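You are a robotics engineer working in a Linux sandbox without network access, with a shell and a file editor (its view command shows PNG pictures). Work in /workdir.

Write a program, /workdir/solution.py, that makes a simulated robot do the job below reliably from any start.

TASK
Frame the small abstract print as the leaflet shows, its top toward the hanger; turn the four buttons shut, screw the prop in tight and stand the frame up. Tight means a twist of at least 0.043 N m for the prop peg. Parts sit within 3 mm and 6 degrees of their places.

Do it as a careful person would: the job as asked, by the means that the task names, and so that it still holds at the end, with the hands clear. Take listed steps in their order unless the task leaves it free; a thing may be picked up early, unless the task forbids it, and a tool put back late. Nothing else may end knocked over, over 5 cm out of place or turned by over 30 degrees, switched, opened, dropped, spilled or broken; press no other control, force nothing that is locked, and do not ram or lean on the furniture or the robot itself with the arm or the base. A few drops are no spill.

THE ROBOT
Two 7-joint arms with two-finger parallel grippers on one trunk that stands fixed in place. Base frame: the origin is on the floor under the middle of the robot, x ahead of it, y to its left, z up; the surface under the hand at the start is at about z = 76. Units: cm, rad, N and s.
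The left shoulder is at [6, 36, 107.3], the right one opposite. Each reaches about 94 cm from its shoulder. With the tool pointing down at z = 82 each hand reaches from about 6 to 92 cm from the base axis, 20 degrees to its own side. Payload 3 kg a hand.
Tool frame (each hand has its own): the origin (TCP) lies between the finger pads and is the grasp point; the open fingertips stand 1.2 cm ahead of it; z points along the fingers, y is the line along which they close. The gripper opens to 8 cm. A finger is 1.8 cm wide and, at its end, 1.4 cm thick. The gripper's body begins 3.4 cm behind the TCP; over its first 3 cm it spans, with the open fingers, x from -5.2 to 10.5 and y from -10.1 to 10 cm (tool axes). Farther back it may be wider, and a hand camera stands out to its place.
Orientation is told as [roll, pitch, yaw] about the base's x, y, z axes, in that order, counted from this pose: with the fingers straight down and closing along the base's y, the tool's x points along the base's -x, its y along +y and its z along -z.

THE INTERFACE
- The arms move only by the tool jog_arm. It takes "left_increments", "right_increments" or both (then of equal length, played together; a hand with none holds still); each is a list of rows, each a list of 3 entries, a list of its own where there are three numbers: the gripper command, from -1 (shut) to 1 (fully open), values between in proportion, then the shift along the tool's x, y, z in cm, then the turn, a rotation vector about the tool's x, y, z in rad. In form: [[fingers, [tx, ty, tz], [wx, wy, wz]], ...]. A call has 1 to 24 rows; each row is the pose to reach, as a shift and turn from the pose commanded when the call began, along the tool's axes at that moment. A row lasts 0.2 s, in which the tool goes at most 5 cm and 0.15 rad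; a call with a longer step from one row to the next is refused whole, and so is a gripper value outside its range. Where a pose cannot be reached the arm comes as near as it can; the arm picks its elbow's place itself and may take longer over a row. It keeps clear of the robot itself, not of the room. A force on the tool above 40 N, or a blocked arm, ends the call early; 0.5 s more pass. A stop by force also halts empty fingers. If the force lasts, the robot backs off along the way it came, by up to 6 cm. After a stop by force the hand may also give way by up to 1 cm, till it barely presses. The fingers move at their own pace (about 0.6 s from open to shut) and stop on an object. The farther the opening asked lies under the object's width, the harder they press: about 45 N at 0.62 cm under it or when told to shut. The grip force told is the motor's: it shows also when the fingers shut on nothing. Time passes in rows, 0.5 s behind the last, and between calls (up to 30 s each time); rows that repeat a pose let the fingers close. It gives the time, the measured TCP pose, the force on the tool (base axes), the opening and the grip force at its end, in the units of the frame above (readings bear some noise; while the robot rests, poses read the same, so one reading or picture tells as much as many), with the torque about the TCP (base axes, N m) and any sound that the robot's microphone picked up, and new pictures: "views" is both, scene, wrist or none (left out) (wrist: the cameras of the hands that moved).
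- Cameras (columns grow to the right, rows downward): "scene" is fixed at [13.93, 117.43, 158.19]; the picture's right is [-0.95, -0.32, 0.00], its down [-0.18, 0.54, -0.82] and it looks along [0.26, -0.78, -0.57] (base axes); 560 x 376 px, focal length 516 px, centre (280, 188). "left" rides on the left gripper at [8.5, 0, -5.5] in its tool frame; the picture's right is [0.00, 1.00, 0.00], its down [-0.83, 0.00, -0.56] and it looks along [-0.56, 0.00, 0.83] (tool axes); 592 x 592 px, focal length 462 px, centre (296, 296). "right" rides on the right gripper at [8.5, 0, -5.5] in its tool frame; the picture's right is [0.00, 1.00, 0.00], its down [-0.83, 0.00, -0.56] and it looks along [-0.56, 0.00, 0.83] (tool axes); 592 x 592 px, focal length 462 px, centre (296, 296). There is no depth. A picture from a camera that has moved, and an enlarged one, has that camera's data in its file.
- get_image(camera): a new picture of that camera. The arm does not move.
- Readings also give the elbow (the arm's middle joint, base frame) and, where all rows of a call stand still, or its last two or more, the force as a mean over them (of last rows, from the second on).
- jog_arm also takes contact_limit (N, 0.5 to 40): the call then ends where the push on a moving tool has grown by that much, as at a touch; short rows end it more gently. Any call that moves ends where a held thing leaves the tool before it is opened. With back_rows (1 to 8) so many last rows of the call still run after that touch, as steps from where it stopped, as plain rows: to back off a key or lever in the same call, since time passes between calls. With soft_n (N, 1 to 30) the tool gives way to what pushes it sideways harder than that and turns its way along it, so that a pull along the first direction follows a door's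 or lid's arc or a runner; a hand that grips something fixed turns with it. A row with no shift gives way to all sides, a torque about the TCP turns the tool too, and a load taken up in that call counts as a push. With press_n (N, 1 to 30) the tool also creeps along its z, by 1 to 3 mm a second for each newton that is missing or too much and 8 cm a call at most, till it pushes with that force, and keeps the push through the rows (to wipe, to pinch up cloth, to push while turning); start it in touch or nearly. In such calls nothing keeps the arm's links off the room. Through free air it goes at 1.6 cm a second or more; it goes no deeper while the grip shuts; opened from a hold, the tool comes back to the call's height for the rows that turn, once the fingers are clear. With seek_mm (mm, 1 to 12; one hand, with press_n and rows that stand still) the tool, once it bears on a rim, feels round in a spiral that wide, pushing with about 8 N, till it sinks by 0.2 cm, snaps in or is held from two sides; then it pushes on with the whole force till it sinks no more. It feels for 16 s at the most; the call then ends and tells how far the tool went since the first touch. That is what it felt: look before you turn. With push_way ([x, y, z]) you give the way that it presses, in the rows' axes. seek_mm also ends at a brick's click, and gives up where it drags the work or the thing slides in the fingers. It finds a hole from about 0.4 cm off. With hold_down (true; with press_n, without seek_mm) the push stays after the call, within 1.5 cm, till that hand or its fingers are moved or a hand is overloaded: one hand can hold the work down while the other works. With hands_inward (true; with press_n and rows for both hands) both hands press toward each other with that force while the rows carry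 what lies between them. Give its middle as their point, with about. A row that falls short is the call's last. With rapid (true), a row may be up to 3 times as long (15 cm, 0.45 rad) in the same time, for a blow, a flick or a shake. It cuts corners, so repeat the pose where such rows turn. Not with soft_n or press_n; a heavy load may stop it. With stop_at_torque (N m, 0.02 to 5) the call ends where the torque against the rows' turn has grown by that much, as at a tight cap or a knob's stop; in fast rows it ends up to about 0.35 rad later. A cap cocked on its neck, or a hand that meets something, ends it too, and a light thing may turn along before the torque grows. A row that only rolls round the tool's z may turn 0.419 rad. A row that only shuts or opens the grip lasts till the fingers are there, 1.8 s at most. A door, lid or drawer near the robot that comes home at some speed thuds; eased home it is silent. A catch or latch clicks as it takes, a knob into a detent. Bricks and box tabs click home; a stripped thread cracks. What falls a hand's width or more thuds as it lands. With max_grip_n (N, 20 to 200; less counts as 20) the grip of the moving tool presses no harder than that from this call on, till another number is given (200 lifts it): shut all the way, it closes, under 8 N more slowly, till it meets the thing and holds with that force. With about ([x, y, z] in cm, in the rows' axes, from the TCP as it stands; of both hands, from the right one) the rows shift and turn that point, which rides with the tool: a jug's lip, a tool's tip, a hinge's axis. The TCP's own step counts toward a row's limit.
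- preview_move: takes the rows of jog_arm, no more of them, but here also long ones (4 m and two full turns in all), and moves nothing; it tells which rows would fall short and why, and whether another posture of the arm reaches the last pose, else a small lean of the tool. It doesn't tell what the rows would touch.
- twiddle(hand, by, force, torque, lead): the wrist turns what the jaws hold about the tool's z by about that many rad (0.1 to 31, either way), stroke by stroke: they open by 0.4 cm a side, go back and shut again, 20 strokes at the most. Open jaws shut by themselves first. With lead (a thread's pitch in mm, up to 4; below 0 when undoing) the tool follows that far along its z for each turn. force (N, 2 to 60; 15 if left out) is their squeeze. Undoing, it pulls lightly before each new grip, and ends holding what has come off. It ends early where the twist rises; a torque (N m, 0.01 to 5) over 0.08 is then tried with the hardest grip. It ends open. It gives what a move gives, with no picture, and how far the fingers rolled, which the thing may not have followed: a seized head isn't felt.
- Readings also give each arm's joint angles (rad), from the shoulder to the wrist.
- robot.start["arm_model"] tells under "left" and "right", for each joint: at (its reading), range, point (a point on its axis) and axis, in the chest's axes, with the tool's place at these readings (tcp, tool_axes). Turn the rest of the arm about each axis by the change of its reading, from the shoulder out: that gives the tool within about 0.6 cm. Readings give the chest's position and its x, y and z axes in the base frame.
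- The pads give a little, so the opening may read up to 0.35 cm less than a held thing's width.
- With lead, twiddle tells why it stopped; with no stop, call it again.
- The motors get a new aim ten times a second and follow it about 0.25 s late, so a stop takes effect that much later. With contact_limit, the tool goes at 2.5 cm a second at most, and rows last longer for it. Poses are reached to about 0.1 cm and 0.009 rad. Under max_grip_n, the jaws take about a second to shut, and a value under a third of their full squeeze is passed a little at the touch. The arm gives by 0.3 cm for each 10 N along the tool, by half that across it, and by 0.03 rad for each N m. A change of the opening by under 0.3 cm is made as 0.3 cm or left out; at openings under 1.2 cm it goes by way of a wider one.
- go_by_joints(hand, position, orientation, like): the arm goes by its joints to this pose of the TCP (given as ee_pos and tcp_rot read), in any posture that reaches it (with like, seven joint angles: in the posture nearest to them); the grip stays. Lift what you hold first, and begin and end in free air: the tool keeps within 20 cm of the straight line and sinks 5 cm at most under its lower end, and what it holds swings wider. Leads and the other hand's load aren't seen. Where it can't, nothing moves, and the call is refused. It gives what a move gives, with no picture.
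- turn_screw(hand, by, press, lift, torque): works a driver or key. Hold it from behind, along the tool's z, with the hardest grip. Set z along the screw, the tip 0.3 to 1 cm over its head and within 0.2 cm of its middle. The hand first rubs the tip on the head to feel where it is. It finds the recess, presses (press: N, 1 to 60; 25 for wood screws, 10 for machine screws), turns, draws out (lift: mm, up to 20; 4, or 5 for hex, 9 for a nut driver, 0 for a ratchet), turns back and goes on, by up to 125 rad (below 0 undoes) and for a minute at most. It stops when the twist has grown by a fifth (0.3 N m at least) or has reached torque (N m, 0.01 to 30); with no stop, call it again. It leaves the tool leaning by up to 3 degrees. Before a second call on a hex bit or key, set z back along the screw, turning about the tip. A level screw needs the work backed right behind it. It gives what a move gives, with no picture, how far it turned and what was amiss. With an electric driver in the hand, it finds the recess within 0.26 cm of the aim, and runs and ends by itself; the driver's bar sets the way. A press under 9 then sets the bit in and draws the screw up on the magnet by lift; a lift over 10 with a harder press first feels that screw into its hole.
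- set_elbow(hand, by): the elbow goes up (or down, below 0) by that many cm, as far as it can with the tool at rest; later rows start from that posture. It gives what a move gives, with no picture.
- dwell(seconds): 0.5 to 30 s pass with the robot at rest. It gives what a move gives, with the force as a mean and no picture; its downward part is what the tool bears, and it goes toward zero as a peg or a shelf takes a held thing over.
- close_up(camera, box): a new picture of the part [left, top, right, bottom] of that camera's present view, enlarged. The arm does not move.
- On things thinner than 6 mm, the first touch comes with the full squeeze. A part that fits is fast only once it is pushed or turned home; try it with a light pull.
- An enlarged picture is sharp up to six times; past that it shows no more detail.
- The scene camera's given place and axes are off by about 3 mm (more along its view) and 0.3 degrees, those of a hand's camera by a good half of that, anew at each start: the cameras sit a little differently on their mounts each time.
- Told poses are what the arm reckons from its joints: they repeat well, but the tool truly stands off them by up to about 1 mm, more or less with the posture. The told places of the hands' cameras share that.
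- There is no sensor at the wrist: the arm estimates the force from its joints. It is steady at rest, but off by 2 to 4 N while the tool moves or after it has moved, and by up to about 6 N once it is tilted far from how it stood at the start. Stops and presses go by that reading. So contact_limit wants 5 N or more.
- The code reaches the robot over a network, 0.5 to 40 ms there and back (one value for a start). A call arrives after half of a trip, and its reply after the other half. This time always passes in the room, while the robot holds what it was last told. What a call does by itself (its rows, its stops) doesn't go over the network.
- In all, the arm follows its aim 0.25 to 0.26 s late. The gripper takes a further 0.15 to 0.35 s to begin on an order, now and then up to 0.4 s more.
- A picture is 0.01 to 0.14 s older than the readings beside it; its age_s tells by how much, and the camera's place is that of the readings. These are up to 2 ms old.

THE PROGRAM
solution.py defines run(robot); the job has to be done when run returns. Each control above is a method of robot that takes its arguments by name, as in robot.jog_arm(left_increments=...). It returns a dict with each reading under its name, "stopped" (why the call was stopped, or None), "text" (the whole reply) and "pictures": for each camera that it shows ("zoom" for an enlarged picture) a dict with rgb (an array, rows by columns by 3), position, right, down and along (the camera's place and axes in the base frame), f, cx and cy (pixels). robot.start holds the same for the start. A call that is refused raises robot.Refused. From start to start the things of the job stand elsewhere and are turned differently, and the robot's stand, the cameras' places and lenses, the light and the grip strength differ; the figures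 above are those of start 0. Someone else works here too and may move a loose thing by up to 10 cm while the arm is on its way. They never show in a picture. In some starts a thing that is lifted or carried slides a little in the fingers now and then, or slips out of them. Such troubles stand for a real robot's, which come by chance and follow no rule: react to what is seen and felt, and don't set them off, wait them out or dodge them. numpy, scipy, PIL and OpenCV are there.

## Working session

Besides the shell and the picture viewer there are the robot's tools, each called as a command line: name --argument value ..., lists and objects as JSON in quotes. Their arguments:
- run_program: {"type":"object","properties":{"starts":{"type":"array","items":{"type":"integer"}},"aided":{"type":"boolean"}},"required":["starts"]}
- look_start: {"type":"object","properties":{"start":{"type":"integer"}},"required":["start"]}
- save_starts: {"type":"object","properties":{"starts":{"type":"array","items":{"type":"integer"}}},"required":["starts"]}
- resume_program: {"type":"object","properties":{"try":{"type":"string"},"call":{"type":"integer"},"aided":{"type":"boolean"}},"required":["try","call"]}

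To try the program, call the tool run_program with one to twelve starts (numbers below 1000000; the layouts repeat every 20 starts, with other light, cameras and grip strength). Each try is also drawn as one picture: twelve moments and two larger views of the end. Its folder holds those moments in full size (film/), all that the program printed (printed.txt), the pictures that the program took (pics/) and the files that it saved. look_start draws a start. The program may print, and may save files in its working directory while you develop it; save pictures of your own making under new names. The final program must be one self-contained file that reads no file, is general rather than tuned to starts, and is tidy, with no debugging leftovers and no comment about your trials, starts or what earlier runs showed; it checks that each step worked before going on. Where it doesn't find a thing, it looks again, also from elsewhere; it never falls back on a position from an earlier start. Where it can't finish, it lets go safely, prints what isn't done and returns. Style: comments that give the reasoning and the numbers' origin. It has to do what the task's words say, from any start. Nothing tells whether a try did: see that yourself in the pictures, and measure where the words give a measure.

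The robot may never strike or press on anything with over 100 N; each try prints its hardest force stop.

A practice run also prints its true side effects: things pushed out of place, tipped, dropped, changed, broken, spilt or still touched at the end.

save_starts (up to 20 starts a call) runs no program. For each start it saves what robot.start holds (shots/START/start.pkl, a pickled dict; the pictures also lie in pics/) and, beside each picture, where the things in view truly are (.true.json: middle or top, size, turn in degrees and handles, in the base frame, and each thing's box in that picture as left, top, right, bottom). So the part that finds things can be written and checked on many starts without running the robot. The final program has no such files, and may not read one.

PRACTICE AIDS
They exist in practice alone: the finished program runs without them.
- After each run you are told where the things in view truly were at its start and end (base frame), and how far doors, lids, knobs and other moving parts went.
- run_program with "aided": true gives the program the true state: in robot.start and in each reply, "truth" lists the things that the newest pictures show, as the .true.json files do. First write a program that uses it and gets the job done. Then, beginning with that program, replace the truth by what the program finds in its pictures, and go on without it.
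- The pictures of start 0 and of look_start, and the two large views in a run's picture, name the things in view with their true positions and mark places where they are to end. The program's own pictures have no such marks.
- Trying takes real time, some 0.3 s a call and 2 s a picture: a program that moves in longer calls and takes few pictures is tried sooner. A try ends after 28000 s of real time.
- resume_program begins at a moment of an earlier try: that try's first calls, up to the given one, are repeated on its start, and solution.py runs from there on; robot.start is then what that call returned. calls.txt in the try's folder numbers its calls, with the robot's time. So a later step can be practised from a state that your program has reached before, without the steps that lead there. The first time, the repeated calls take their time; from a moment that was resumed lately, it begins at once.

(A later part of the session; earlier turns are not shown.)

```bash
cd /workdir && cat src/b_vision.py
```

```text
# ---------------------------------------------------------------- the parts
# Their sizes were measured in close pictures and by touch. A part's x runs along its length toward the
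# picture's bottom (away from the hanger), and its origin is the middle of its upper face as it lies.
TABLE = 76.0
FRAME = np.array([10.55, 8.0])       # half sizes, as are the next three
REBATE = np.array([9.0, 6.45])
PLATE = np.array([8.9, 6.35])        # pane, mount, print and backing alike
WINDOW = np.array([6.95, 4.62])
THICK = 0.3
FRAME_DEPTH = 2.2
LEDGE = -1.25                        # the rebate's floor, from the frame's back
CORNER = np.array([*FRAME, -FRAME_DEPTH])   # the front corner at the bottom left, as the frame lies
BUTTON = np.array([5.25, 7.2])       # the four pivots, from the frame's middle
TAB = 1.3                            # from a button's pivot to the middle of its tab
BOSS = 7.25                          # the peg's hole, from the backing's middle
BOSS_RADIUS, BOSS_HEIGHT = 1.1, 1.0
BOSS_TOP = LEDGE + 4 * THICK + BOSS_HEIGHT
PEG_RADIUS, PEG_LENGTH = 0.6, 8.3
PEG_TOP = 8.6                        # of the peg screwed home, over the frame's back

# The plates wait in pairs on two boards, each plate across two rails.
ON_RAILS = TABLE + 2.6 + THICK       # a plate's upper face
RAIL_END = 5.0                       # the rails end this far to both sides of a plate's middle
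PAIR = 16.0                          # between the two plates of a board
PEG_PLACE = np.array([12.8, 8, 0])   # the block with the peg, from the backing
PEG_FOOT = TABLE + 0.6

# ---------------------------------------------------------------- finding them in pictures
# An edge is sought as a step of one tint from outside to inside. Most parts are bluer than the wood
# around them, and the backing is yellower; shadows hardly change either.
COOL = np.array([-1.0, 0.0, 1.0])
YELLOW = np.array([0.0, 1.5, -1.5])
BRIGHT = np.ones(3) / 3 ** 0.5
ANY = np.zeros(3)

GRAIN = 0.3   # px: so well a clear piece of edge is found
SWELL = 0.5   # px: by about so much a camera's blur shifts all of a part's edges outward or inward

# Spreads: how far a part may be off in its three shifts and three turns. A tiny one holds that freedom fast.
FLAT = np.array([5, 5, 1e-3, 1e-5, 1e-5, 1])            # it lies flat at a known height
LOOSE = np.array([5, 5, 0.3, 0.005, 0.005, 1])          # the same, seen by a camera that is not calibrated
ROUND = np.array([5, 5, 1e-3, 1e-5, 1e-5, 1e-5])        # flat, and its turn does not show
PINCHED = np.array([5, 5, 0.1, 0.01, 0.01, 1])          # the pads keep a plate in its plane
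LEANING = np.array([5, 5, 1e-3, 0.03, 0.05, 1e-5])      # the peg stands loosely in its block
GRIPPED = np.array([0.2, 0.2, 1e-3, 0.03, 0.03, 1e-5])  # the peg between the pads


class View:
    """A hand camera's picture with the camera's place."""

    def __init__(self, picture, mount_error):
        self.rgb = picture["rgb"].astype(np.float32)
        self.f, self.centre = picture["f"], np.array([picture["cx"], picture["cy"]])
        self.told = Pose(picture["position"], np.array([picture[k] for k in ("right", "down", "along")]).T)
        self.camera = self.told * mount_error

    def project(self, points, camera=None):
        q = (camera or self.camera).inv()(points)
        return self.centre + self.f * q[..., :2] / np.maximum(q[..., 2:], 1e-3)

    def sample(self, pixels):
        """Colours at the pixels; NaN outside the picture. OpenCV counts from the first pixel's middle."""
        grid = (pixels - 0.5).astype(np.float32).reshape(-1, pixels.shape[-2], 2)
        colours = cv2.remap(self.rgb, grid, None, cv2.INTER_LINEAR, borderValue=[np.nan] * 3)
        return colours.reshape(pixels.shape[:-1] + (3,))

    def colour(self, pose, middle, half):
        """The mean colour of a rectangle on a part's face."""
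        ticks = np.linspace(-1, 1, 9)
        spots = np.stack(np.meshgrid(ticks * half[0], ticks * half[1], [0]), -1)[:, :, 0] + middle
        return self.sample(self.project(pose(spots))).mean((0, 1))

    def coolness(self, pose, middle, half):
        colour = self.colour(pose, middle, half)
        return colour @ COOL / colour.sum()


# A model tells, for an eye in the part's own axes, the pieces of edge that show: (middle, half run, normal, tint).
def sides(half):
    """For each side of a rectangle: its middle, its outward normal and half its run."""
    for axis in (0, 1):
        for sign in (1, -1):
            out = np.eye(3)[axis] * sign
            yield out * half[axis], out, np.eye(3)[1 - axis] * half[1 - axis]


def pieces(middle, out, run, tint):
    """An edge cut into pieces of about 2 cm, less 0.5 cm at each corner, so that a hidden stretch spoils only its own."""
    length = np.linalg.norm(run) - 0.5
    n = max(2, round(length))
    return [(middle + unit(run) * length * (2 * i + 1 - n) / n, unit(run) * length / n, out, tint) for i in range(n)]


def outline(half, eye, tint, hole=False):
    """The edges of a plate that show against the background: where a side face shows, its far edge."""
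    edges = []
    for middle, out, run in sides(half):
        out = -out if hole else out
        face_shows = (eye - middle) @ out > 0
        lower = face_shows == (eye[2] > 0)
        edges += pieces(middle - Z * THICK * lower, out, run, tint)
    return edges


def cool_edges(eye):
    return outline(PLATE, eye, COOL)


def plain_edges(eye):
    return outline(PLATE, eye, ANY)


def mount_edges(eye):
    return outline(PLATE, eye, BRIGHT) + outline(WINDOW, eye, COOL, hole=True)


def backing_edges(eye):
    return [piece for side in sides(PLATE) for piece in pieces(*side, YELLOW)]


def full_frame_edges(eye):
    """The outer edge of the frame's back: lighter than a side face, bluer than the table."""
    return [piece for middle, out, run in sides(FRAME)
            for piece in pieces(middle, out, run, BRIGHT if (eye - middle) @ out > 0 else COOL)]


def frame_edges(eye):
    """The same, with the rebate's rim where its wall shows."""
    walls = [(middle, -out, run) for middle, out, run in sides(REBATE) if (eye - middle) @ out < 0]
    return full_frame_edges(eye) + [piece for wall in walls for piece in pieces(*wall, BRIGHT)]


def flank_edges(eye):
    """The front and back edges of the frame's side faces that show."""
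    faces = [(middle, run) for middle, out, run in sides(FRAME) if (eye - middle) @ out > 0]
    return [piece for middle, run in faces for z, out in ((0, Z), (-FRAME_DEPTH, -Z))
            for piece in pieces(middle + Z * z, out, run, COOL)]


def shank_edges(eye):
    """The two sides of the dark peg's lower half, which the fingers leave free. Its origin is the tip of its thread."""
    across = unit(np.cross(Z, eye))
    return [piece for out in (across, -across) for piece in pieces(out * PEG_RADIUS + Z * 2.8, out, Z * 2.3, -BRIGHT)]


def peg_edges(eye):
    """The sides and the round top of the peg where it sticks out of its block."""
    across, ball = unit(np.cross(Z, eye)), Z * (PEG_LENGTH - PEG_RADIUS)
    up = unit(np.cross(eye - ball, across))
    edges = [piece for out in (across, -across) for piece in pieces(out * PEG_RADIUS + Z * 5.3, out, Z * 2.8, -BRIGHT)]
    for a in np.linspace(-1, 1, 5):
        out, run = up * math.cos(a) + across * math.sin(a), across * math.cos(a) - up * math.sin(a)
        edges.append((ball + out * PEG_RADIUS, run * 0.08, out, -BRIGHT))
    return edges


def boss_edges(eye):
    """The dark boss's outline: its top's rim on the far side, its foot on the near one."""
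    outs = [turn(Z, a) @ X for a in np.arange(16) * math.pi / 8]
    return [(out * BOSS_RADIUS - Z * BOSS_HEIGHT * (out @ eye > 0), np.cross(Z, out) * 0.12, out, -BRIGHT) for out in outs]


# flank: how far a side face may seem to stick out; turn: how far round the search goes.
Part = namedtuple("Part", "name edges half tint flank turn")
THE_FRAME = Part("frame", frame_edges, FRAME, COOL, 1.2, deg(90))
THE_FULL_FRAME = THE_FRAME._replace(edges=full_frame_edges)
THE_PANE = Part("pane", cool_edges, PLATE, COOL, 0, deg(30))
THE_MOUNT = Part("window mount", mount_edges, PLATE, COOL, 0, deg(30))
THE_PRINT = Part("print", cool_edges, PLATE, COOL, 0, deg(30))
THE_BACKING = Part("backing", plain_edges, PLATE, YELLOW, 0, deg(30))


class Edges:
    """A part's edges as one view should show them, and the picture's answer up to `reach` px across each piece."""

    STEP = 0.5   # px between samples across an edge

    def __init__(self, view, model, pose, reach):
        self.view = view
        middle, run, out, tint = map(np.array, zip(*model(pose.inv()(view.camera.p))))
        self.points, self.out = middle, out
        self.pixels = view.project(pose(middle))
        spots = view.project(pose(middle[:, None] + run[:, None] * np.linspace(-0.9, 0.9, 14)[:, None]))
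        way = spots[:, -1] - spots[:, 0]
        normal = way[:, ::-1] * [1, -1] / np.linalg.norm(way, axis=1, keepdims=True)
        self.normal = normal * np.sign(np.sum(normal * (view.project(pose(middle + out * 0.1)) - self.pixels), 1))[:, None]
        self.offsets = np.arange(-reach, reach + 0.01, self.STEP)
        # The step is taken over 2 px, the width of a blurred edge, and as a share of the brightness there.
        across = np.arange(-reach - 1, reach + 1.01, self.STEP)
        profile = view.sample(spots[:, :, None] + self.normal[:, None, None] * across[:, None]).mean(1)
        step = (profile[:, :-4] - profile[:, 4:]) / (np.nan_to_num(profile).mean((1, 2))[:, None, None] + 20)
        tinted = np.maximum(np.sum(step * tint[:, None], 2), 0)
        self.answer = np.nan_to_num(np.where(tint.any(1)[:, None], tinted, np.linalg.norm(step, axis=2)))

    def shift(self, pose, camera=None):
        """How far each piece has moved across itself, in px, with the part at this pose."""
        return np.sum((self.view.project(pose(self.points), camera) - self.pixels) * self.normal, 1)

    def peaks(self):
        """Where each piece's strongest answer lies (the top of a parabola), and a weight that is 0 without a clear edge."""
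        rows, k = np.arange(len(self.answer)), np.argmax(self.answer[:, 1:-1], 1) + 1
        a, b, c = (self.answer[rows, k + i] for i in (-1, 0, 1))
        clear = (b >= a) & (b >= c) & (b > 0.025)    # grain gives about 0.01, a good edge 0.08 and more
        where = self.offsets[k] + self.STEP * (a - c) / np.minimum(2 * (a - 2 * b + c), -1e-9)
        return np.where(clear, where, 0), clear * np.minimum(b / 0.08, 1)


def sweep(view, model, pose, shift, angle):
    """The best pose on a grid of shifts and turns in the part's own plane."""
    scale = view.f / np.linalg.norm(view.camera.p - pose.p)
    edges = Edges(view, model, pose, math.ceil(scale * (shift + 10 * angle)) + 2)    # a corner is about 10 cm out
    slope = np.array([edges.shift(pose * in_plane(*d)) for d in np.eye(3) * 0.01]) / 0.01
    s, a = np.linspace(-shift, shift, 31), np.linspace(-angle, angle, 25)
    grid = np.stack(np.meshgrid(s, s, a), -1).reshape(-1, 3)
    index = np.clip(np.rint((grid @ slope - edges.offsets[0]) / edges.STEP).astype(int), 0, len(edges.offsets) - 1)
    # The root keeps one strong edge from outvoting several faint ones.
    score = np.sqrt(edges.answer)[np.arange(len(edges.answer)), index].sum(1)
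    return pose * in_plane(*grid[np.argmax(score)])


def fit(view, model, pose, shift=1.0, angle=deg(4), spread=FLAT):
    """Fit the model's edges to the picture, from within shift and angle of the pose.

    Returns the pose and, for each side (the ends first), the share of its pieces that lie within 1 px of an edge.
    """
    while shift > 0.25:    # about 3 px, from where least squares can take over
        pose = sweep(view, model, pose, shift, angle)
        shift, angle = shift / 3, angle / 3
    v = np.zeros(7)        # the six freedoms and the swell, each in units of its spread
    for reach in (3, 2.5, 2.5):
        edges = Edges(view, model, pose * nudge(v[:6] * spread), reach)
        where, weight = edges.peaks()

        def misfit(v):
            return edges.shift(pose * nudge(v[:6] * spread)) + v[6] * SWELL - where
        v = least_squares(lambda v: np.r_[misfit(v) * weight / GRAIN, v], v, loss="soft_l1").x
    hit = (weight > 0) & (np.abs(misfit(v)) < 1)
    side = np.argmax(edges.out @ np.array([X, -X, Y, -Y]).T, 1)
    return pose * nudge(v[:6] * spread), np.array([hit[side == k].mean() for k in np.unique(side)])


def fit_loosely(view, model, pose):
    """A fit for a camera that is not yet calibrated: things may seem up to 1 cm nearer or farther than they are."""
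    fits = [fit(view, model, pose.shifted(Z * dz), spread=LOOSE) for dz in (0, 0.6, -0.6)]
    return max(fits, key=lambda found: found[1].sum())


def sound(hits):
    """A true fit has nearly all pieces on edges, but one side may be hidden; a false one has under half."""
    return np.sort(hits)[1:].mean() >= 0.75 and np.sort(hits)[1] >= 0.55


def still_there(view, frame):
    """Whether a piece of an end and of a long side of the frame, half hidden under a hand, show where they should."""
    pose, hits = fit(view, full_frame_edges, frame, 0)
    return hits.reshape(2, 2).max(1).min() > 0.2 and close(pose, frame, 0.2, deg(1.5))


def search(view, part, around, reach):
    """The part's rough pose within reach of `around`: where each half of each side differs from what lies outside it."""
    cell, margin = 0.25, 56    # the margin, 14 cm, holds the largest part and the strips outside it
    n = round(reach / cell)
    ticks = np.arange(-n - margin, n + margin + 1) * cell
    grid = np.stack(np.meshgrid(ticks, ticks, [0], indexing="ij"), -1)[:, :, 0]
    best = (-np.inf, around)
    for yaw in np.arange(-part.turn, part.turn + 0.01, deg(3)):
        pose = around * in_plane(0, 0, yaw)
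        colours = view.sample(view.project(pose(grid)))
        shade = np.nan_to_num(colours @ part.tint / (colours.sum(2) + 30)).astype(np.float32)
        steps = []
        for middle, out, run in sides(part.half):
            # Strips 0.75 cm wide and 0.6 cm from the edge fit on the frame's 1.55 cm rails and the mount's border.
            mean = cv2.blur(shade, np.rint(np.abs(out * 0.75 + run * 0.8) / cell).astype(int)[1::-1].tolist())
            for at in (middle - run / 2, middle + run / 2):
                (a, b, _), (c, d, _) = (np.rint((at + out * w) / cell).astype(int) + margin for w in (-0.6, part.flank + 0.6))
                steps.append(mean[a:a + 2 * n + 1, b:b + 2 * n + 1] - mean[c:c + 2 * n + 1, d:d + 2 * n + 1])
        # The weakest of the eight steps counts extra, so that a corner of some larger sheet does not win.
        score = np.sqrt(np.maximum(steps, 0)).mean(0) + np.sqrt(np.maximum(np.min(steps, 0), 0))
        i, j = np.unravel_index(np.argmax(score), score.shape)
        if score[i, j] > best[0]:
            best = score[i, j], pose * in_plane((i - n) * cell, (j - n) * cell, 0)
    return best[1]


def find_peg(view, around, reach):
    """The peg's pose within reach of `around`, and the share of its edges that show.

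    It is first sought as a line that is darker than what lies to both sides of it and beyond its top.
    """
    ticks = np.arange(-reach, reach + 0.01, 0.2)
    axes = around + np.stack(np.meshgrid(ticks, ticks, np.linspace(2.8, 8, 9)), -1).reshape(-1, 9, 3)
    across = unit(np.cross(Z, view.camera.p - around))
    onward = unit(np.cross(view.camera.p - around, across))
    left, middle, right, beyond = (view.sample(view.project(axes + d)).sum(2) + 30 for d in (-across, 0, across, onward * 0.8))
    darker = np.nan_to_num(1 - np.c_[middle / np.minimum(left, right), np.repeat(middle[:, -1:] / beyond[:, -1:], 3, 1)])
    waist = axes[np.argmax(np.sqrt(np.maximum(darker, 0)).mean(1)), 4]
    # Its hole lets it lean by some 5 degrees.
    guesses = [Pose(waist, turn(Y, deg(lean))) * Pose(Z * (around[2] - waist[2])) for lean in (0, -4, 4)]
    fits = [fit(view, peg_edges, guess, 0.5, 0, LEANING) for guess in guesses]
    return max(((pose, hits.mean()) for pose, hits in fits), key=lambda found: found[1])


def best_supported(view, model, poses):
    """Of the poses, the one whose edges show best within 4 px, and the share of its pieces that do."""
    peaks = [Edges(view, model, pose, 4).peaks() for pose in poses]
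    shares = [np.mean(weight * (1 - np.abs(where) / 12)) for where, weight in peaks]
    return poses[np.argmax(shares)], max(shares)


def check_arrow(view, picture):
    """The dark arrow on the print's back has the barbs of its head 2.5 cm from the middle, toward the top."""
    top, bottom = (view.colour(picture, [x, 1.5, 0], [0.3, 0.3]).sum() for x in (-2.5, 2.5))
    if top > 0.8 * bottom:
        raise Trouble("the arrow on the print does not point to the hanger")


def fit_mount(views, frame):
    """How the camera sits on its mount, from views of the frame all round. Returns that and the frame's pose."""
    seen = [Edges(view, frame_edges, fit_loosely(view, frame_edges, frame)[0], 2) for view in views]
    peaks = [edges.peaks() for edges in seen]
    # The mount is told to about 1.5 mm (more along the view) and 0.2 degrees, each pose of the arm to about 0.3 mm.
    spread = np.r_[0.15, 0.15, 0.35, [deg(0.2)] * 3]
    arm_spread = np.repeat([0.03, deg(0.03)], 3)

    def misfit(v):
        """v holds the mount's error (6), the frame's place (3), the swell (1) and the arm's error at each view (6)."""
        mount, pose = nudge(v[:6] * spread), frame * in_plane(*v[6:9])
        parts = [v[:6], v[9:]]
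        for edges, (where, weight), arm in zip(seen, peaks, v[10:].reshape(-1, 6) * arm_spread):
            parts.append((edges.shift(pose, edges.view.told * mount * nudge(arm)) + v[9] * SWELL - where) * weight / GRAIN)
        return np.concatenate(parts)

    v = least_squares(misfit, np.zeros(10 + 6 * len(views)), loss="soft_l1").x
    return nudge(v[:6] * spread), frame * in_plane(*v[6:9])
```

```bash
cd /workdir && sed -n 1,380p src/c_steps.py
```

```text
# ---------------------------------------------------------------- handling
# Pane and print are wider than the jaws open, so they are pinched by their faces at the edge that overhangs the
# rails. The gripper's body reaches 10 cm to the side, 3.4 cm behind the TCP. With the TCP 3.2 cm over the table,
# the fingers have to point down by 54 degrees for the body to clear it; any steeper, the pinch slips more easily.
PINCH_PITCH = deg(56)
BITE = 1.15           # so much of the 1.75 cm pad gets under a plate before the finger meets the board
DEEP_BITE = 1.5       # a safer hold, for which the plate is first drawn out over the board's end
BODY_CORNER = np.array([0, PLATE[1] + 9.5, 0])   # where the body then comes lowest, from the plate's middle
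BODY_ROOM = 3.2       # it is 2 cm to either side there, and the rest is margin
CARRY_TILT = deg(42)  # the flattest tilt at which the body clears the table while a plate's low edge is in the frame
HANDOVER = deg(40)    # the frame's roll at which the body of a hand on its raised rail is well clear of the table
STANDING = deg(108)   # the frame's pitch 1 degree before the peg, 3.3 cm from its bottom edge, meets the table
NEAREST = 37          # x at which a hand with a plate still passes in front of its own shoulder
REACH = 78            # from the shoulder, with the fingers pointing down at the table and the arm not yet stretched
SEARCH = 12           # somebody may have moved a thing by up to 10 cm


def under_edge(edge, inward, pitch, opening, overlap, camera):
    """The tool pose, pitched down toward `inward`, whose lower pad bears on `edge` at `overlap` from its tip.

    Of the two such poses, it is the one with the hand's camera toward `camera`.
    """
    z = inward * math.cos(pitch) - Z * math.sin(pitch)
    x = np.cross(Z, inward)
    x *= np.sign(x @ camera)
    up = inward * math.sin(pitch) + Z * math.cos(pitch)
    return Pose(edge + up * opening / 2 + z * (overlap - TIP), np.array([x, np.cross(z, x), z]).T)


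def slant_gap(slant, overlap):
    """The opening at which one pad is on a plate's edge and the other's tip on its face."""
    return overlap * math.tan(slant) + THICK / math.cos(slant)


def entering(frame, seat, tilt, gap, height):
    """A plate with its left side raised by tilt, its low edge `gap` from the rebate's right wall and `height` over seat."""
    return frame * Pose([0, gap - REBATE[1], seat + height], turn(X, tilt)) * Pose([0, PLATE[1], THICK])


def raised(foot, pitch, roll):
    """The frame with its bottom left corner on the table at foot, its right side raised by roll and its top by pitch."""
    heel = Z * FRAME_DEPTH * max(-math.cos(pitch), 0)    # past upright it stands on its back edge
    return foot * Pose(heel, turn(Y, pitch) @ turn(X, -roll)) * Pose(-CORNER)


class Job:
    """The steps of the job. `held` is always a part's pose in the axes of the tool that holds it."""

    def __init__(self, robot):
        self.cell = Cell(robot)
        self.left, self.right = self.cell.left, self.cell.right
        self.frame = None      # as last seen
        self.places = {}       # the plates on their rails, as last seen
        self.bench = None      # x and y of the free place between the two boards
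        self.laid = 0          # plates in the frame

    @property
    def seat(self):
        """The height, from the frame's back, on which the next plate comes to lie."""
        return LEDGE + self.laid * THICK

    # ------------------------------------------------------------ the two hands
    def other(self, hand):
        return self.right if hand is self.left else self.left

    def hand_for(self, *points):
        """The hand that has all the points nearest to the middle of its reach, which runs from 26 cm to REACH."""
        def strain(hand):
            return max(abs(math.dist(p[:2], (SHOULDER_X, SHOULDER_Y * hand.side)) - (26 + REACH) / 2) for p in points)
        return min((self.left, self.right), key=strain)

    def home(self, hand):
        """High and out to the side, where the other hand does not meet it, and short of the tall things at the back."""
        return camera_pose([28, 50 * hand.side, TABLE + 48], [46, 50 * hand.side, TABLE])

    def unwind(self, hand):
        """Go back to the plain posture, elbow up and joints 3, 5 and 7 at zero, from which each joint has room to turn.

        The hand may swing 20 cm wide on the way, so the left one first leaves the side where the lamp hangs.
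        """
        free = self.home(hand).shifted(Y * (-38 if hand is self.left else 14))
        hand.move(free)
        hand.swing(free, [-0.5 * (hand is self.left), -0.6, 0, 2.3, 0, 1.6, 0])

    def park(self, hand):
        if not close(hand.aim, self.home(hand), 0.01, 0.01):
            self.unwind(hand)
            hand.move(self.home(hand))

    # ------------------------------------------------------------ looking
    def picture(self, hand):
        return View(self.cell.call("get_image", camera=hand.name)["pictures"][hand.name], hand.mount_error)

    def look(self, hand, eye, target, down=X):
        """A picture from eye. If the arm falls short of it, the picture from where it got to will serve."""
        hand.move(camera_pose(eye, target, down))
        return self.picture(hand)

    def look_down(self, hand, part, aside=(0, 0)):
        """A picture from 34 cm over the part, where a pixel is 0.7 mm, or from as near to there as the arm reaches well."""
        return self.look(hand, [np.clip(part.p[0] - 2 + aside[0], 28, 52), part.p[1] + aside[1], TABLE + 37], part.p)

    def find(self, hand, part, guess, reach=SEARCH):
        """Search for the part from 52 cm up, where the picture spans 70 cm, from one viewpoint after another."""
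        hand.asked = 8
        for dx, dy in ((0, 0), (-SEARCH, 0), (SEARCH, 0), (0, -SEARCH), (0, SEARCH)):
            target = guess.p + [dx, dy, 0]
            view = self.look(hand, [np.clip(target[0] - 20, 26, 45), target[1], TABLE + 52], target)
            pose, hits = fit_loosely(view, part.edges, search(view, part, guess, reach))
            if sound(hits) and hits.min() > 0.5:
                return flat(pose, guess.p[2])
        raise Trouble(f"the {part.name} is nowhere to be seen")

    def measure(self, hand, part, guess, look):
        """The part's exact pose in a picture that look(guess) takes; if it has gone from there, it is sought first."""
        for _ in range(3):
            view = look(guess)
            pose, hits = fit(view, part.edges, guess)
            if sound(hits):
                return pose, view
            if self.other(hand).asked > 0:    # an empty hand gets out of the picture
                self.park(self.other(hand))
            guess = self.find(hand, part, guess)
        raise Trouble(f"the {part.name} does not show clearly")

    def measure_plate(self, hand, part, aside=(0, 0)):
        self.places[part.name], _ = self.measure(hand, part, self.places[part.name], lambda at: self.look_down(hand, at, aside))
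        return self.places[part.name]

    def measure_frame(self, hand, look):
        frame, view = self.measure(hand, THE_FRAME if self.laid < 4 else THE_FULL_FRAME, self.frame, look)
        # The outline is the same from both ends, so the end with the hanger is carried over.
        self.frame = frame if abs(wrap(frame.yaw - self.frame.yaw)) < math.pi / 2 else frame * in_plane(0, 0, math.pi)
        return view

    def inspect_frame(self, hand):
        return self.measure_frame(hand, lambda frame: self.look_down(hand, frame))

    def watch_frame(self, hand):
        """Measure the frame from 18 cm to the hand's own side, where it can stay while the other hand works."""
        def look(frame):
            aside = frame.R[:, 1] * hand.side
            eye = frame.p + aside * 18 + Z * 33
            return self.look(hand, [min(eye[0], 62), *eye[1:]], frame.p + Z * 4, aside)
        return self.measure_frame(hand, look)

    def calibrate(self, hand):
        """Look at the frame from above and from three sides. The camera's error turns with the hand; the frame does not."""
        self.frame = self.find(hand, THE_FRAME, self.frame)
        views = [self.look_down(hand, self.frame)]
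        for yaw in (80, 0, -80)[::hand.side]:
            way = turn(Z, deg(yaw)) @ X
            views.append(self.look(hand, self.frame.p - way * 17 + Z * 31, self.frame.p, way))
        hand.mount_error, self.frame = fit_mount(views, self.frame)
        self.park(hand)

    def survey(self):
        """The frame lies between two boards: pane and mount on its left; print, backing and peg on its right."""
        self.park(self.right)
        self.park(self.left)
        # The first search covers all that both hands reach: 28 cm each way from the middle of it.
        self.frame = self.find(self.left, THE_FRAME, level(52, 10, TABLE + FRAME_DEPTH, 0), 28)
        self.park(self.left)
        # The nearer plate of each board is some 20 cm to the side of the frame, and the two boards are abreast.
        x, y = self.frame.p[:2]
        picture = self.find(self.right, THE_PRINT, level(x - 7, y - 21, ON_RAILS, 0), SEARCH + 2)
        self.park(self.right)
        mount = self.find(self.left, THE_MOUNT, level(picture.p[0], y + 19, ON_RAILS, 0))
        self.park(self.left)
        self.places = {THE_PANE.name: mount * in_plane(0, PAIR, 0), THE_MOUNT.name: mount,
                       THE_PRINT.name: picture, THE_BACKING.name: picture * in_plane(0, -PAIR, 0)}
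        self.bench = np.array([picture.p[0], (picture.p[1] + mount.p[1]) / 2])
        self.calibrate(self.right)
        self.calibrate(self.left)

    # ------------------------------------------------------------ the frame
    def place_frame(self):
        """Lay the frame between the boards, hanger toward the robot, far enough back to leave room to pinch the print."""
        hand, corner = self.left, self.places[THE_PRINT.name](BODY_CORNER)
        # Reach is short back there, so the last 1.2 cm of that room are made by drawing the print forward.
        goal = level(corner[0] + FRAME[0] + BODY_ROOM - 1.2, self.bench[1], TABLE + FRAME_DEPTH, 0)
        for _ in range(4):
            view = self.inspect_frame(hand)
            top, bottom = (view.coolness(self.frame, [end * (FRAME[0] + REBATE[0]) / 2, 0, 0], [0.25, 1.5]) for end in (-1, 1))
            if bottom < top:    # the hanger is brass
                self.frame = self.frame * in_plane(0, 0, math.pi)
            if close(self.frame, goal, 1.0, deg(4)):
                return
            self.move_frame(hand, goal)
        raise Trouble("the frame could not be laid in place")

    def move_frame(self, hand, goal):
        """Carry the frame by its near rail, 3 mm over the table. To turn round it has to rise over the boards' rails."""
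        end = min((-1, 1), key=lambda s: self.frame([s, 0, 0])[0])
        half_turn = end == 1
        rail = self.frame([end * (FRAME[0] + REBATE[0]) / 2, 0, self.seat + 0.2 + TIP])
        grip = tool_down(rail, wrap(self.frame.yaw, math.pi) + hand.side * math.pi / 2 * (1 if half_turn else -1))
        hand.asked = 3.0
        hand.go(grip.shifted(Z * 8), grip.shifted(Z * 2))
        if hand.take(grip, FRAME[0] - REBATE[0], 12):
            held, start = grip.inv() * self.frame, self.frame.shifted(Z * (4.5 if half_turn else 0.3))
            # A half turn goes clockwise, the way in which the wrist has room.
            angle = wrap(goal.yaw - self.frame.yaw + math.pi / 2 * half_turn) - math.pi / 2 * half_turn
            path = [start.turned(Z, angle * s, start.p).shifted((goal.p - self.frame.p) * s) * held.inv()
                    for s in np.linspace(0, 1, 31 if half_turn else 11)]
            if not (hand.move(path[0], step=1.5) or hand.follow(path)):
                hand.move(goal * held.inv(), step=0.6)
            self.frame = flat(hand.pose * held, goal.p[2])
        hand.jaws(3)
        hand.go(hand.aim.shifted(Z * 10))

    def pull_frame(self):
        """Draw the frame forward, with the fingertips behind its near rail, to where it will have room to stand."""
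        x, y = self.bench
        # The right hand brings backing and peg, so it has to reach the boss. Under x = 35 the elbows fold too tightly.
        goal = max(min(x, self.right.farthest(y, REACH - 2) - BOSS), x - 7, 35)
        for _ in range(3):
            if self.frame.p[0] < goal + 1.5:
                return
            # The fingers, 1.8 cm wide, go down 4 mm clear of the rail.
            hook = tool_down(self.frame([0.9 + 0.4 - REBATE[0], 0, self.seat + TIP]), self.frame.yaw)
            way = X * (goal - self.frame.p[0])
            hand = self.hand_for(hook.p, hook.p + way)
            self.park(self.other(hand))
            hand.asked = 8
            hand.go(hook.shifted(Z * 8), hook.shifted(Z))
            hand.move(hook.shifted(-Z * 0.1), step=0.3)
            hand.move(hand.aim.shifted(way - X * 0.4), step=1)
            hand.go(hand.aim.shifted(X * 0.2 + Z * 10))
            self.frame = self.frame.shifted(way)
            self.inspect_frame(hand)
        raise Trouble("the frame could not be drawn forward")

    # ------------------------------------------------------------ taking a plate by its edge
    def draw(self, hand, plate, way):
        """Slide the plate over its rails with both fingertips on its face. Aimed 1.5 mm low, they press with 5 N."""
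        touch = tool_down(plate([0, 1, TIP - 0.15]), plate.yaw - math.pi / 2)
        hand.asked = 7.5    # so that each finger is over a rail
        if not hand.move(touch.shifted(Z * 8), touch.shifted(Z * 0.8)):
            hand.move(touch, touch.shifted(way), step=0.3)
        hand.go(hand.aim.shifted(Z * 8))

    def pinch_up(self, hand, plate, overlap, camera):
        """Close on the plate's left edge from aslant, one pad under it, and raise that edge till the pads lie flat."""
        inward = -plate.R[:, 1]
        edge = plate([0, PLATE[1], -THICK])
        up = inward * math.sin(PINCH_PITCH) + Z * math.cos(PINCH_PITCH)
        gap = slant_gap(PINCH_PITCH, overlap)
        # Of 7 mm to spare, 5.5 are under the plate: the upper tip has to land first, or the lower pad shoves the plate away.
        hand.asked = gap + 0.7
        start = under_edge(edge - up * 0.55, inward, PINCH_PITCH, hand.asked, overlap, camera)
        back = -start.R[:, 2]
        if camera @ X > 0:
            # The wrist has the room to turn half round only clockwise, and to turn back only with joint 5 near zero.
            hand.go(tool_down(start.p + Z * 18, -math.pi / 2))
            hand.swing(start.shifted(back * 3 + Z * 8), [-0.2, 0.7, 0.9, 2.6, 0, -0.1, -2.6])
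        hand.go(start.shifted(back * 3 + Z * 8), start.shifted(back * 3))
        if hand.follow([start.shifted(back * d) for d in (2, 1.2, 0.6, 0.2, 0)], contact_limit=12):
            return False
        hand.jaws(0, max_grip_n=HARD)
        if hand.read("opening") < gap / 2:
            return False
        radius = PLATE[1] + RAIL_END    # the plate tips about the rails' far ends

        def rolled(s):
            tilt, pitch = CARRY_TILT * s, PINCH_PITCH + (CARRY_TILT - PINCH_PITCH) * s
            at = edge + radius * (Z * math.sin(tilt) + inward * (1 - math.cos(tilt)))
            return under_edge(at, inward, pitch, slant_gap(pitch - tilt, overlap), overlap, camera)
        if not hand.follow([rolled(s) for s in np.linspace(0, 1, 21)[1:]]):
            hand.move(hand.aim.shifted(Z * 5), step=1.5)
        return hand.holds(THICK)

    def pick_by_edge(self, part, aside, camera, overlap):
        """Pinch the plate at the middle of its left edge, once it has been drawn to where there is room for that."""
        hand, first = self.left, None
        for attempt in range(1, 17):
            self.unwind(hand)
            plate = self.measure_plate(hand, part, aside)
            if first is None or not close(plate, first, 5, deg(20)):    # farther than a failed pinch can shove it
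                first = plate
            # The gripper's body has to clear the frame, and the lower finger the board's end. At this pitch,
            # each mm of bite takes 2 mm of overhang. Every fourth round the plate is tried where it lies.
            x, y, _ = self.frame.inv()(plate(BODY_CORNER))
            forward = np.clip(x + FRAME[0] + BODY_ROOM, 0, 3) if abs(y) < FRAME[1] + 8 else 0
            outward = 2 * (overlap - BITE) - first.inv()(plate.p)[1]
            if attempt % 4 and (forward > 0.6 or not -0.4 < outward < 0.3):
                self.draw(hand, plate, plate.R @ [-forward, outward, 0])
            elif self.pinch_up(hand, plate, overlap, camera):
                return
            else:
                hand.jaws(3)
                hand.go(hand.aim.shifted(-hand.aim.R[:, 2] * 3))
                hand.go(tool_down(hand.aim.p + Z * 10, -math.pi / 2 * (camera @ X > 0)))
        raise Trouble(f"the {part.name} could not be picked up")

    def turn_over(self, hand):
        """Roll the plate half round. With the fingers pointing down the wrist has the room for that."""
        x, y = hand.aim.p[:2]
        over = turn(hand.aim.R[:, 2], math.pi) @ hand.aim.R
        hand.go(tool_down([x, y, TABLE + 26], -math.pi / 2))    # the plate hangs 13 cm down, and the peg stands 9 cm high
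        self.unwind(hand)
        hand.go(Pose([max(x, NEAREST + 3), self.frame.p[1] + 10, TABLE + 30], over))

    # ------------------------------------------------------------ putting a plate in
    def in_hand(self, hand, model, held):
        """How the plate lies in the hand, as the other hand sees it."""
        watcher = self.other(hand)
        for _ in range(3):
            view, found = self.picture(watcher), []
            for reach in (0.8, 2):
                plate, hits = fit(view, model, hand.pose * held, reach, deg(5) * reach, PINCHED)
                # The gripper hides up to half of a plate, and the pane shows only against the table. A piece of
                # an end and a long side place it. Had it slid farther than the pads are long, it would be gone.
                end, side = hits.reshape(2, 2).max(1)
                if end >= 0.3 and side >= 0.5 and np.linalg.norm((plate * held.inv()).p - hand.pose.p) < 1.5:
                    found.append((hits.mean() - 0.1 * reach, hand.pose.inv() * plate))
            if found:
                return max(found, key=lambda candidate: candidate[0])[1], view
            watcher.move(watcher.aim.shifted([3, 2 * watcher.side, 0]))
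        raise Trouble("the plate does not show in the hand")

    def line_up(self, hand, model, place, held):
        """Bring the plate to the place, within half of its 1 mm of play lengthwise and at its corners.

        The arm sticks on tiny moves, so it corrects by coming anew from above; and the plate may slide between
        the pads at any time, so each round ends with a look. Returns how the plate rides on the aim, and that look.
        """
        bias = in_plane(0, 0, 0)
        for _ in range(6):
            aim = place * bias * held.inv()
            hand.go(aim.shifted(Z * 1.5), aim, aim, step=1)
            lag = place.inv() * hand.pose * held
            bias = in_plane(-0.6 * lag.p[0], 0, -0.6 * lag.yaw) * bias    # only part of the arm's lag repeats
            held, view = self.in_hand(hand, model, held)
            miss = place.inv() * hand.pose * held
            if abs(miss.p[0]) < 0.045 and abs(miss.yaw) < deg(0.35) and np.linalg.norm(miss.p[1:]) < 0.25:
                break
        return hand.aim.inv() * place * Pose([0, *miss.p[1:]]), view

    def offer_up(self, hand, model, tilt, held, check=None):
        """Carry the tilted plate to 5 mm over the frame's back, under the other hand's eye. Returns how it rides on the aim.

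        Its low edge keeps 5 mm from the rebate's right wall, so that only its place lengthwise has to be exact.
        """
        start = hand.aim
        for _ in range(3):
            self.watch_frame(self.other(hand))
            high = entering(self.frame, self.seat, tilt, 0.5, 6) * held.inv()
            between = Pose([max(start.p[0], NEAREST), high.p[1], max(high.p[2], start.p[2])], high.R)
            hand.go(between, high)
            held, view = self.in_hand(hand, model, held)
            if check:
                check(view, hand.pose * held)
            if still_there(view, self.frame):
                riding, view = self.line_up(hand, model, entering(self.frame, self.seat, tilt, 0.45, 0.5 - self.seat), held)
                if still_there(view, self.frame):
                    return riding
            hand.go(high, between, start)
        raise Trouble("the frame does not stay in its place")

    def lay_in(self, model, overlap, check=None):
        """Set the pinched plate's low edge in the rebate, let it down on the lower finger, and draw that out."""
        hand, seat, tilted = self.left, self.seat, Pose([0, 0, 0], turn(X, CARRY_TILT))
        held = under_edge(tilted([0, PLATE[1], -THICK]), -Y, CARRY_TILT, THICK, overlap, -X).inv() * tilted
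        held = self.offer_up(hand, model, CARRY_TILT, held, check)
        hand.move(*[entering(self.frame, seat, CARRY_TILT, gap, 0.1) * held.inv() for gap in (0.45, 0.2)], step=0.3)
        hand.jaws(1.5)
        inward = -self.frame.R[:, 1]
        along, overlap = self.frame.inv()(hand.aim.p)[0], TIP - held([0, PLATE[1], -THICK])[2]

        def lowered(tilt, pitch, opening, overlap):
            edge = entering(self.frame, seat, tilt, THICK * math.sin(tilt), 0)([along, PLATE[1], -THICK])
            return under_edge(edge, inward, pitch, opening, overlap, -X)
        # The hand steepens, to keep its body off the table, and opens, to keep the upper finger off the plate. The steep
        # pad also urges the plate against the far wall. It ends with the 1.35 cm thick finger 2.5 mm over the frame.
        end_pitch, end_overlap = deg(70), 0.7
        end_tilt = math.asin((0.25 + 1.35 * math.cos(end_pitch) + end_overlap * math.sin(end_pitch) - seat) / (2 * PLATE[1]))
        stages = np.linspace([CARRY_TILT - deg(3), CARRY_TILT, 1.5, overlap], [end_tilt, end_pitch, 9.5, end_overlap], 17)[1:]
```

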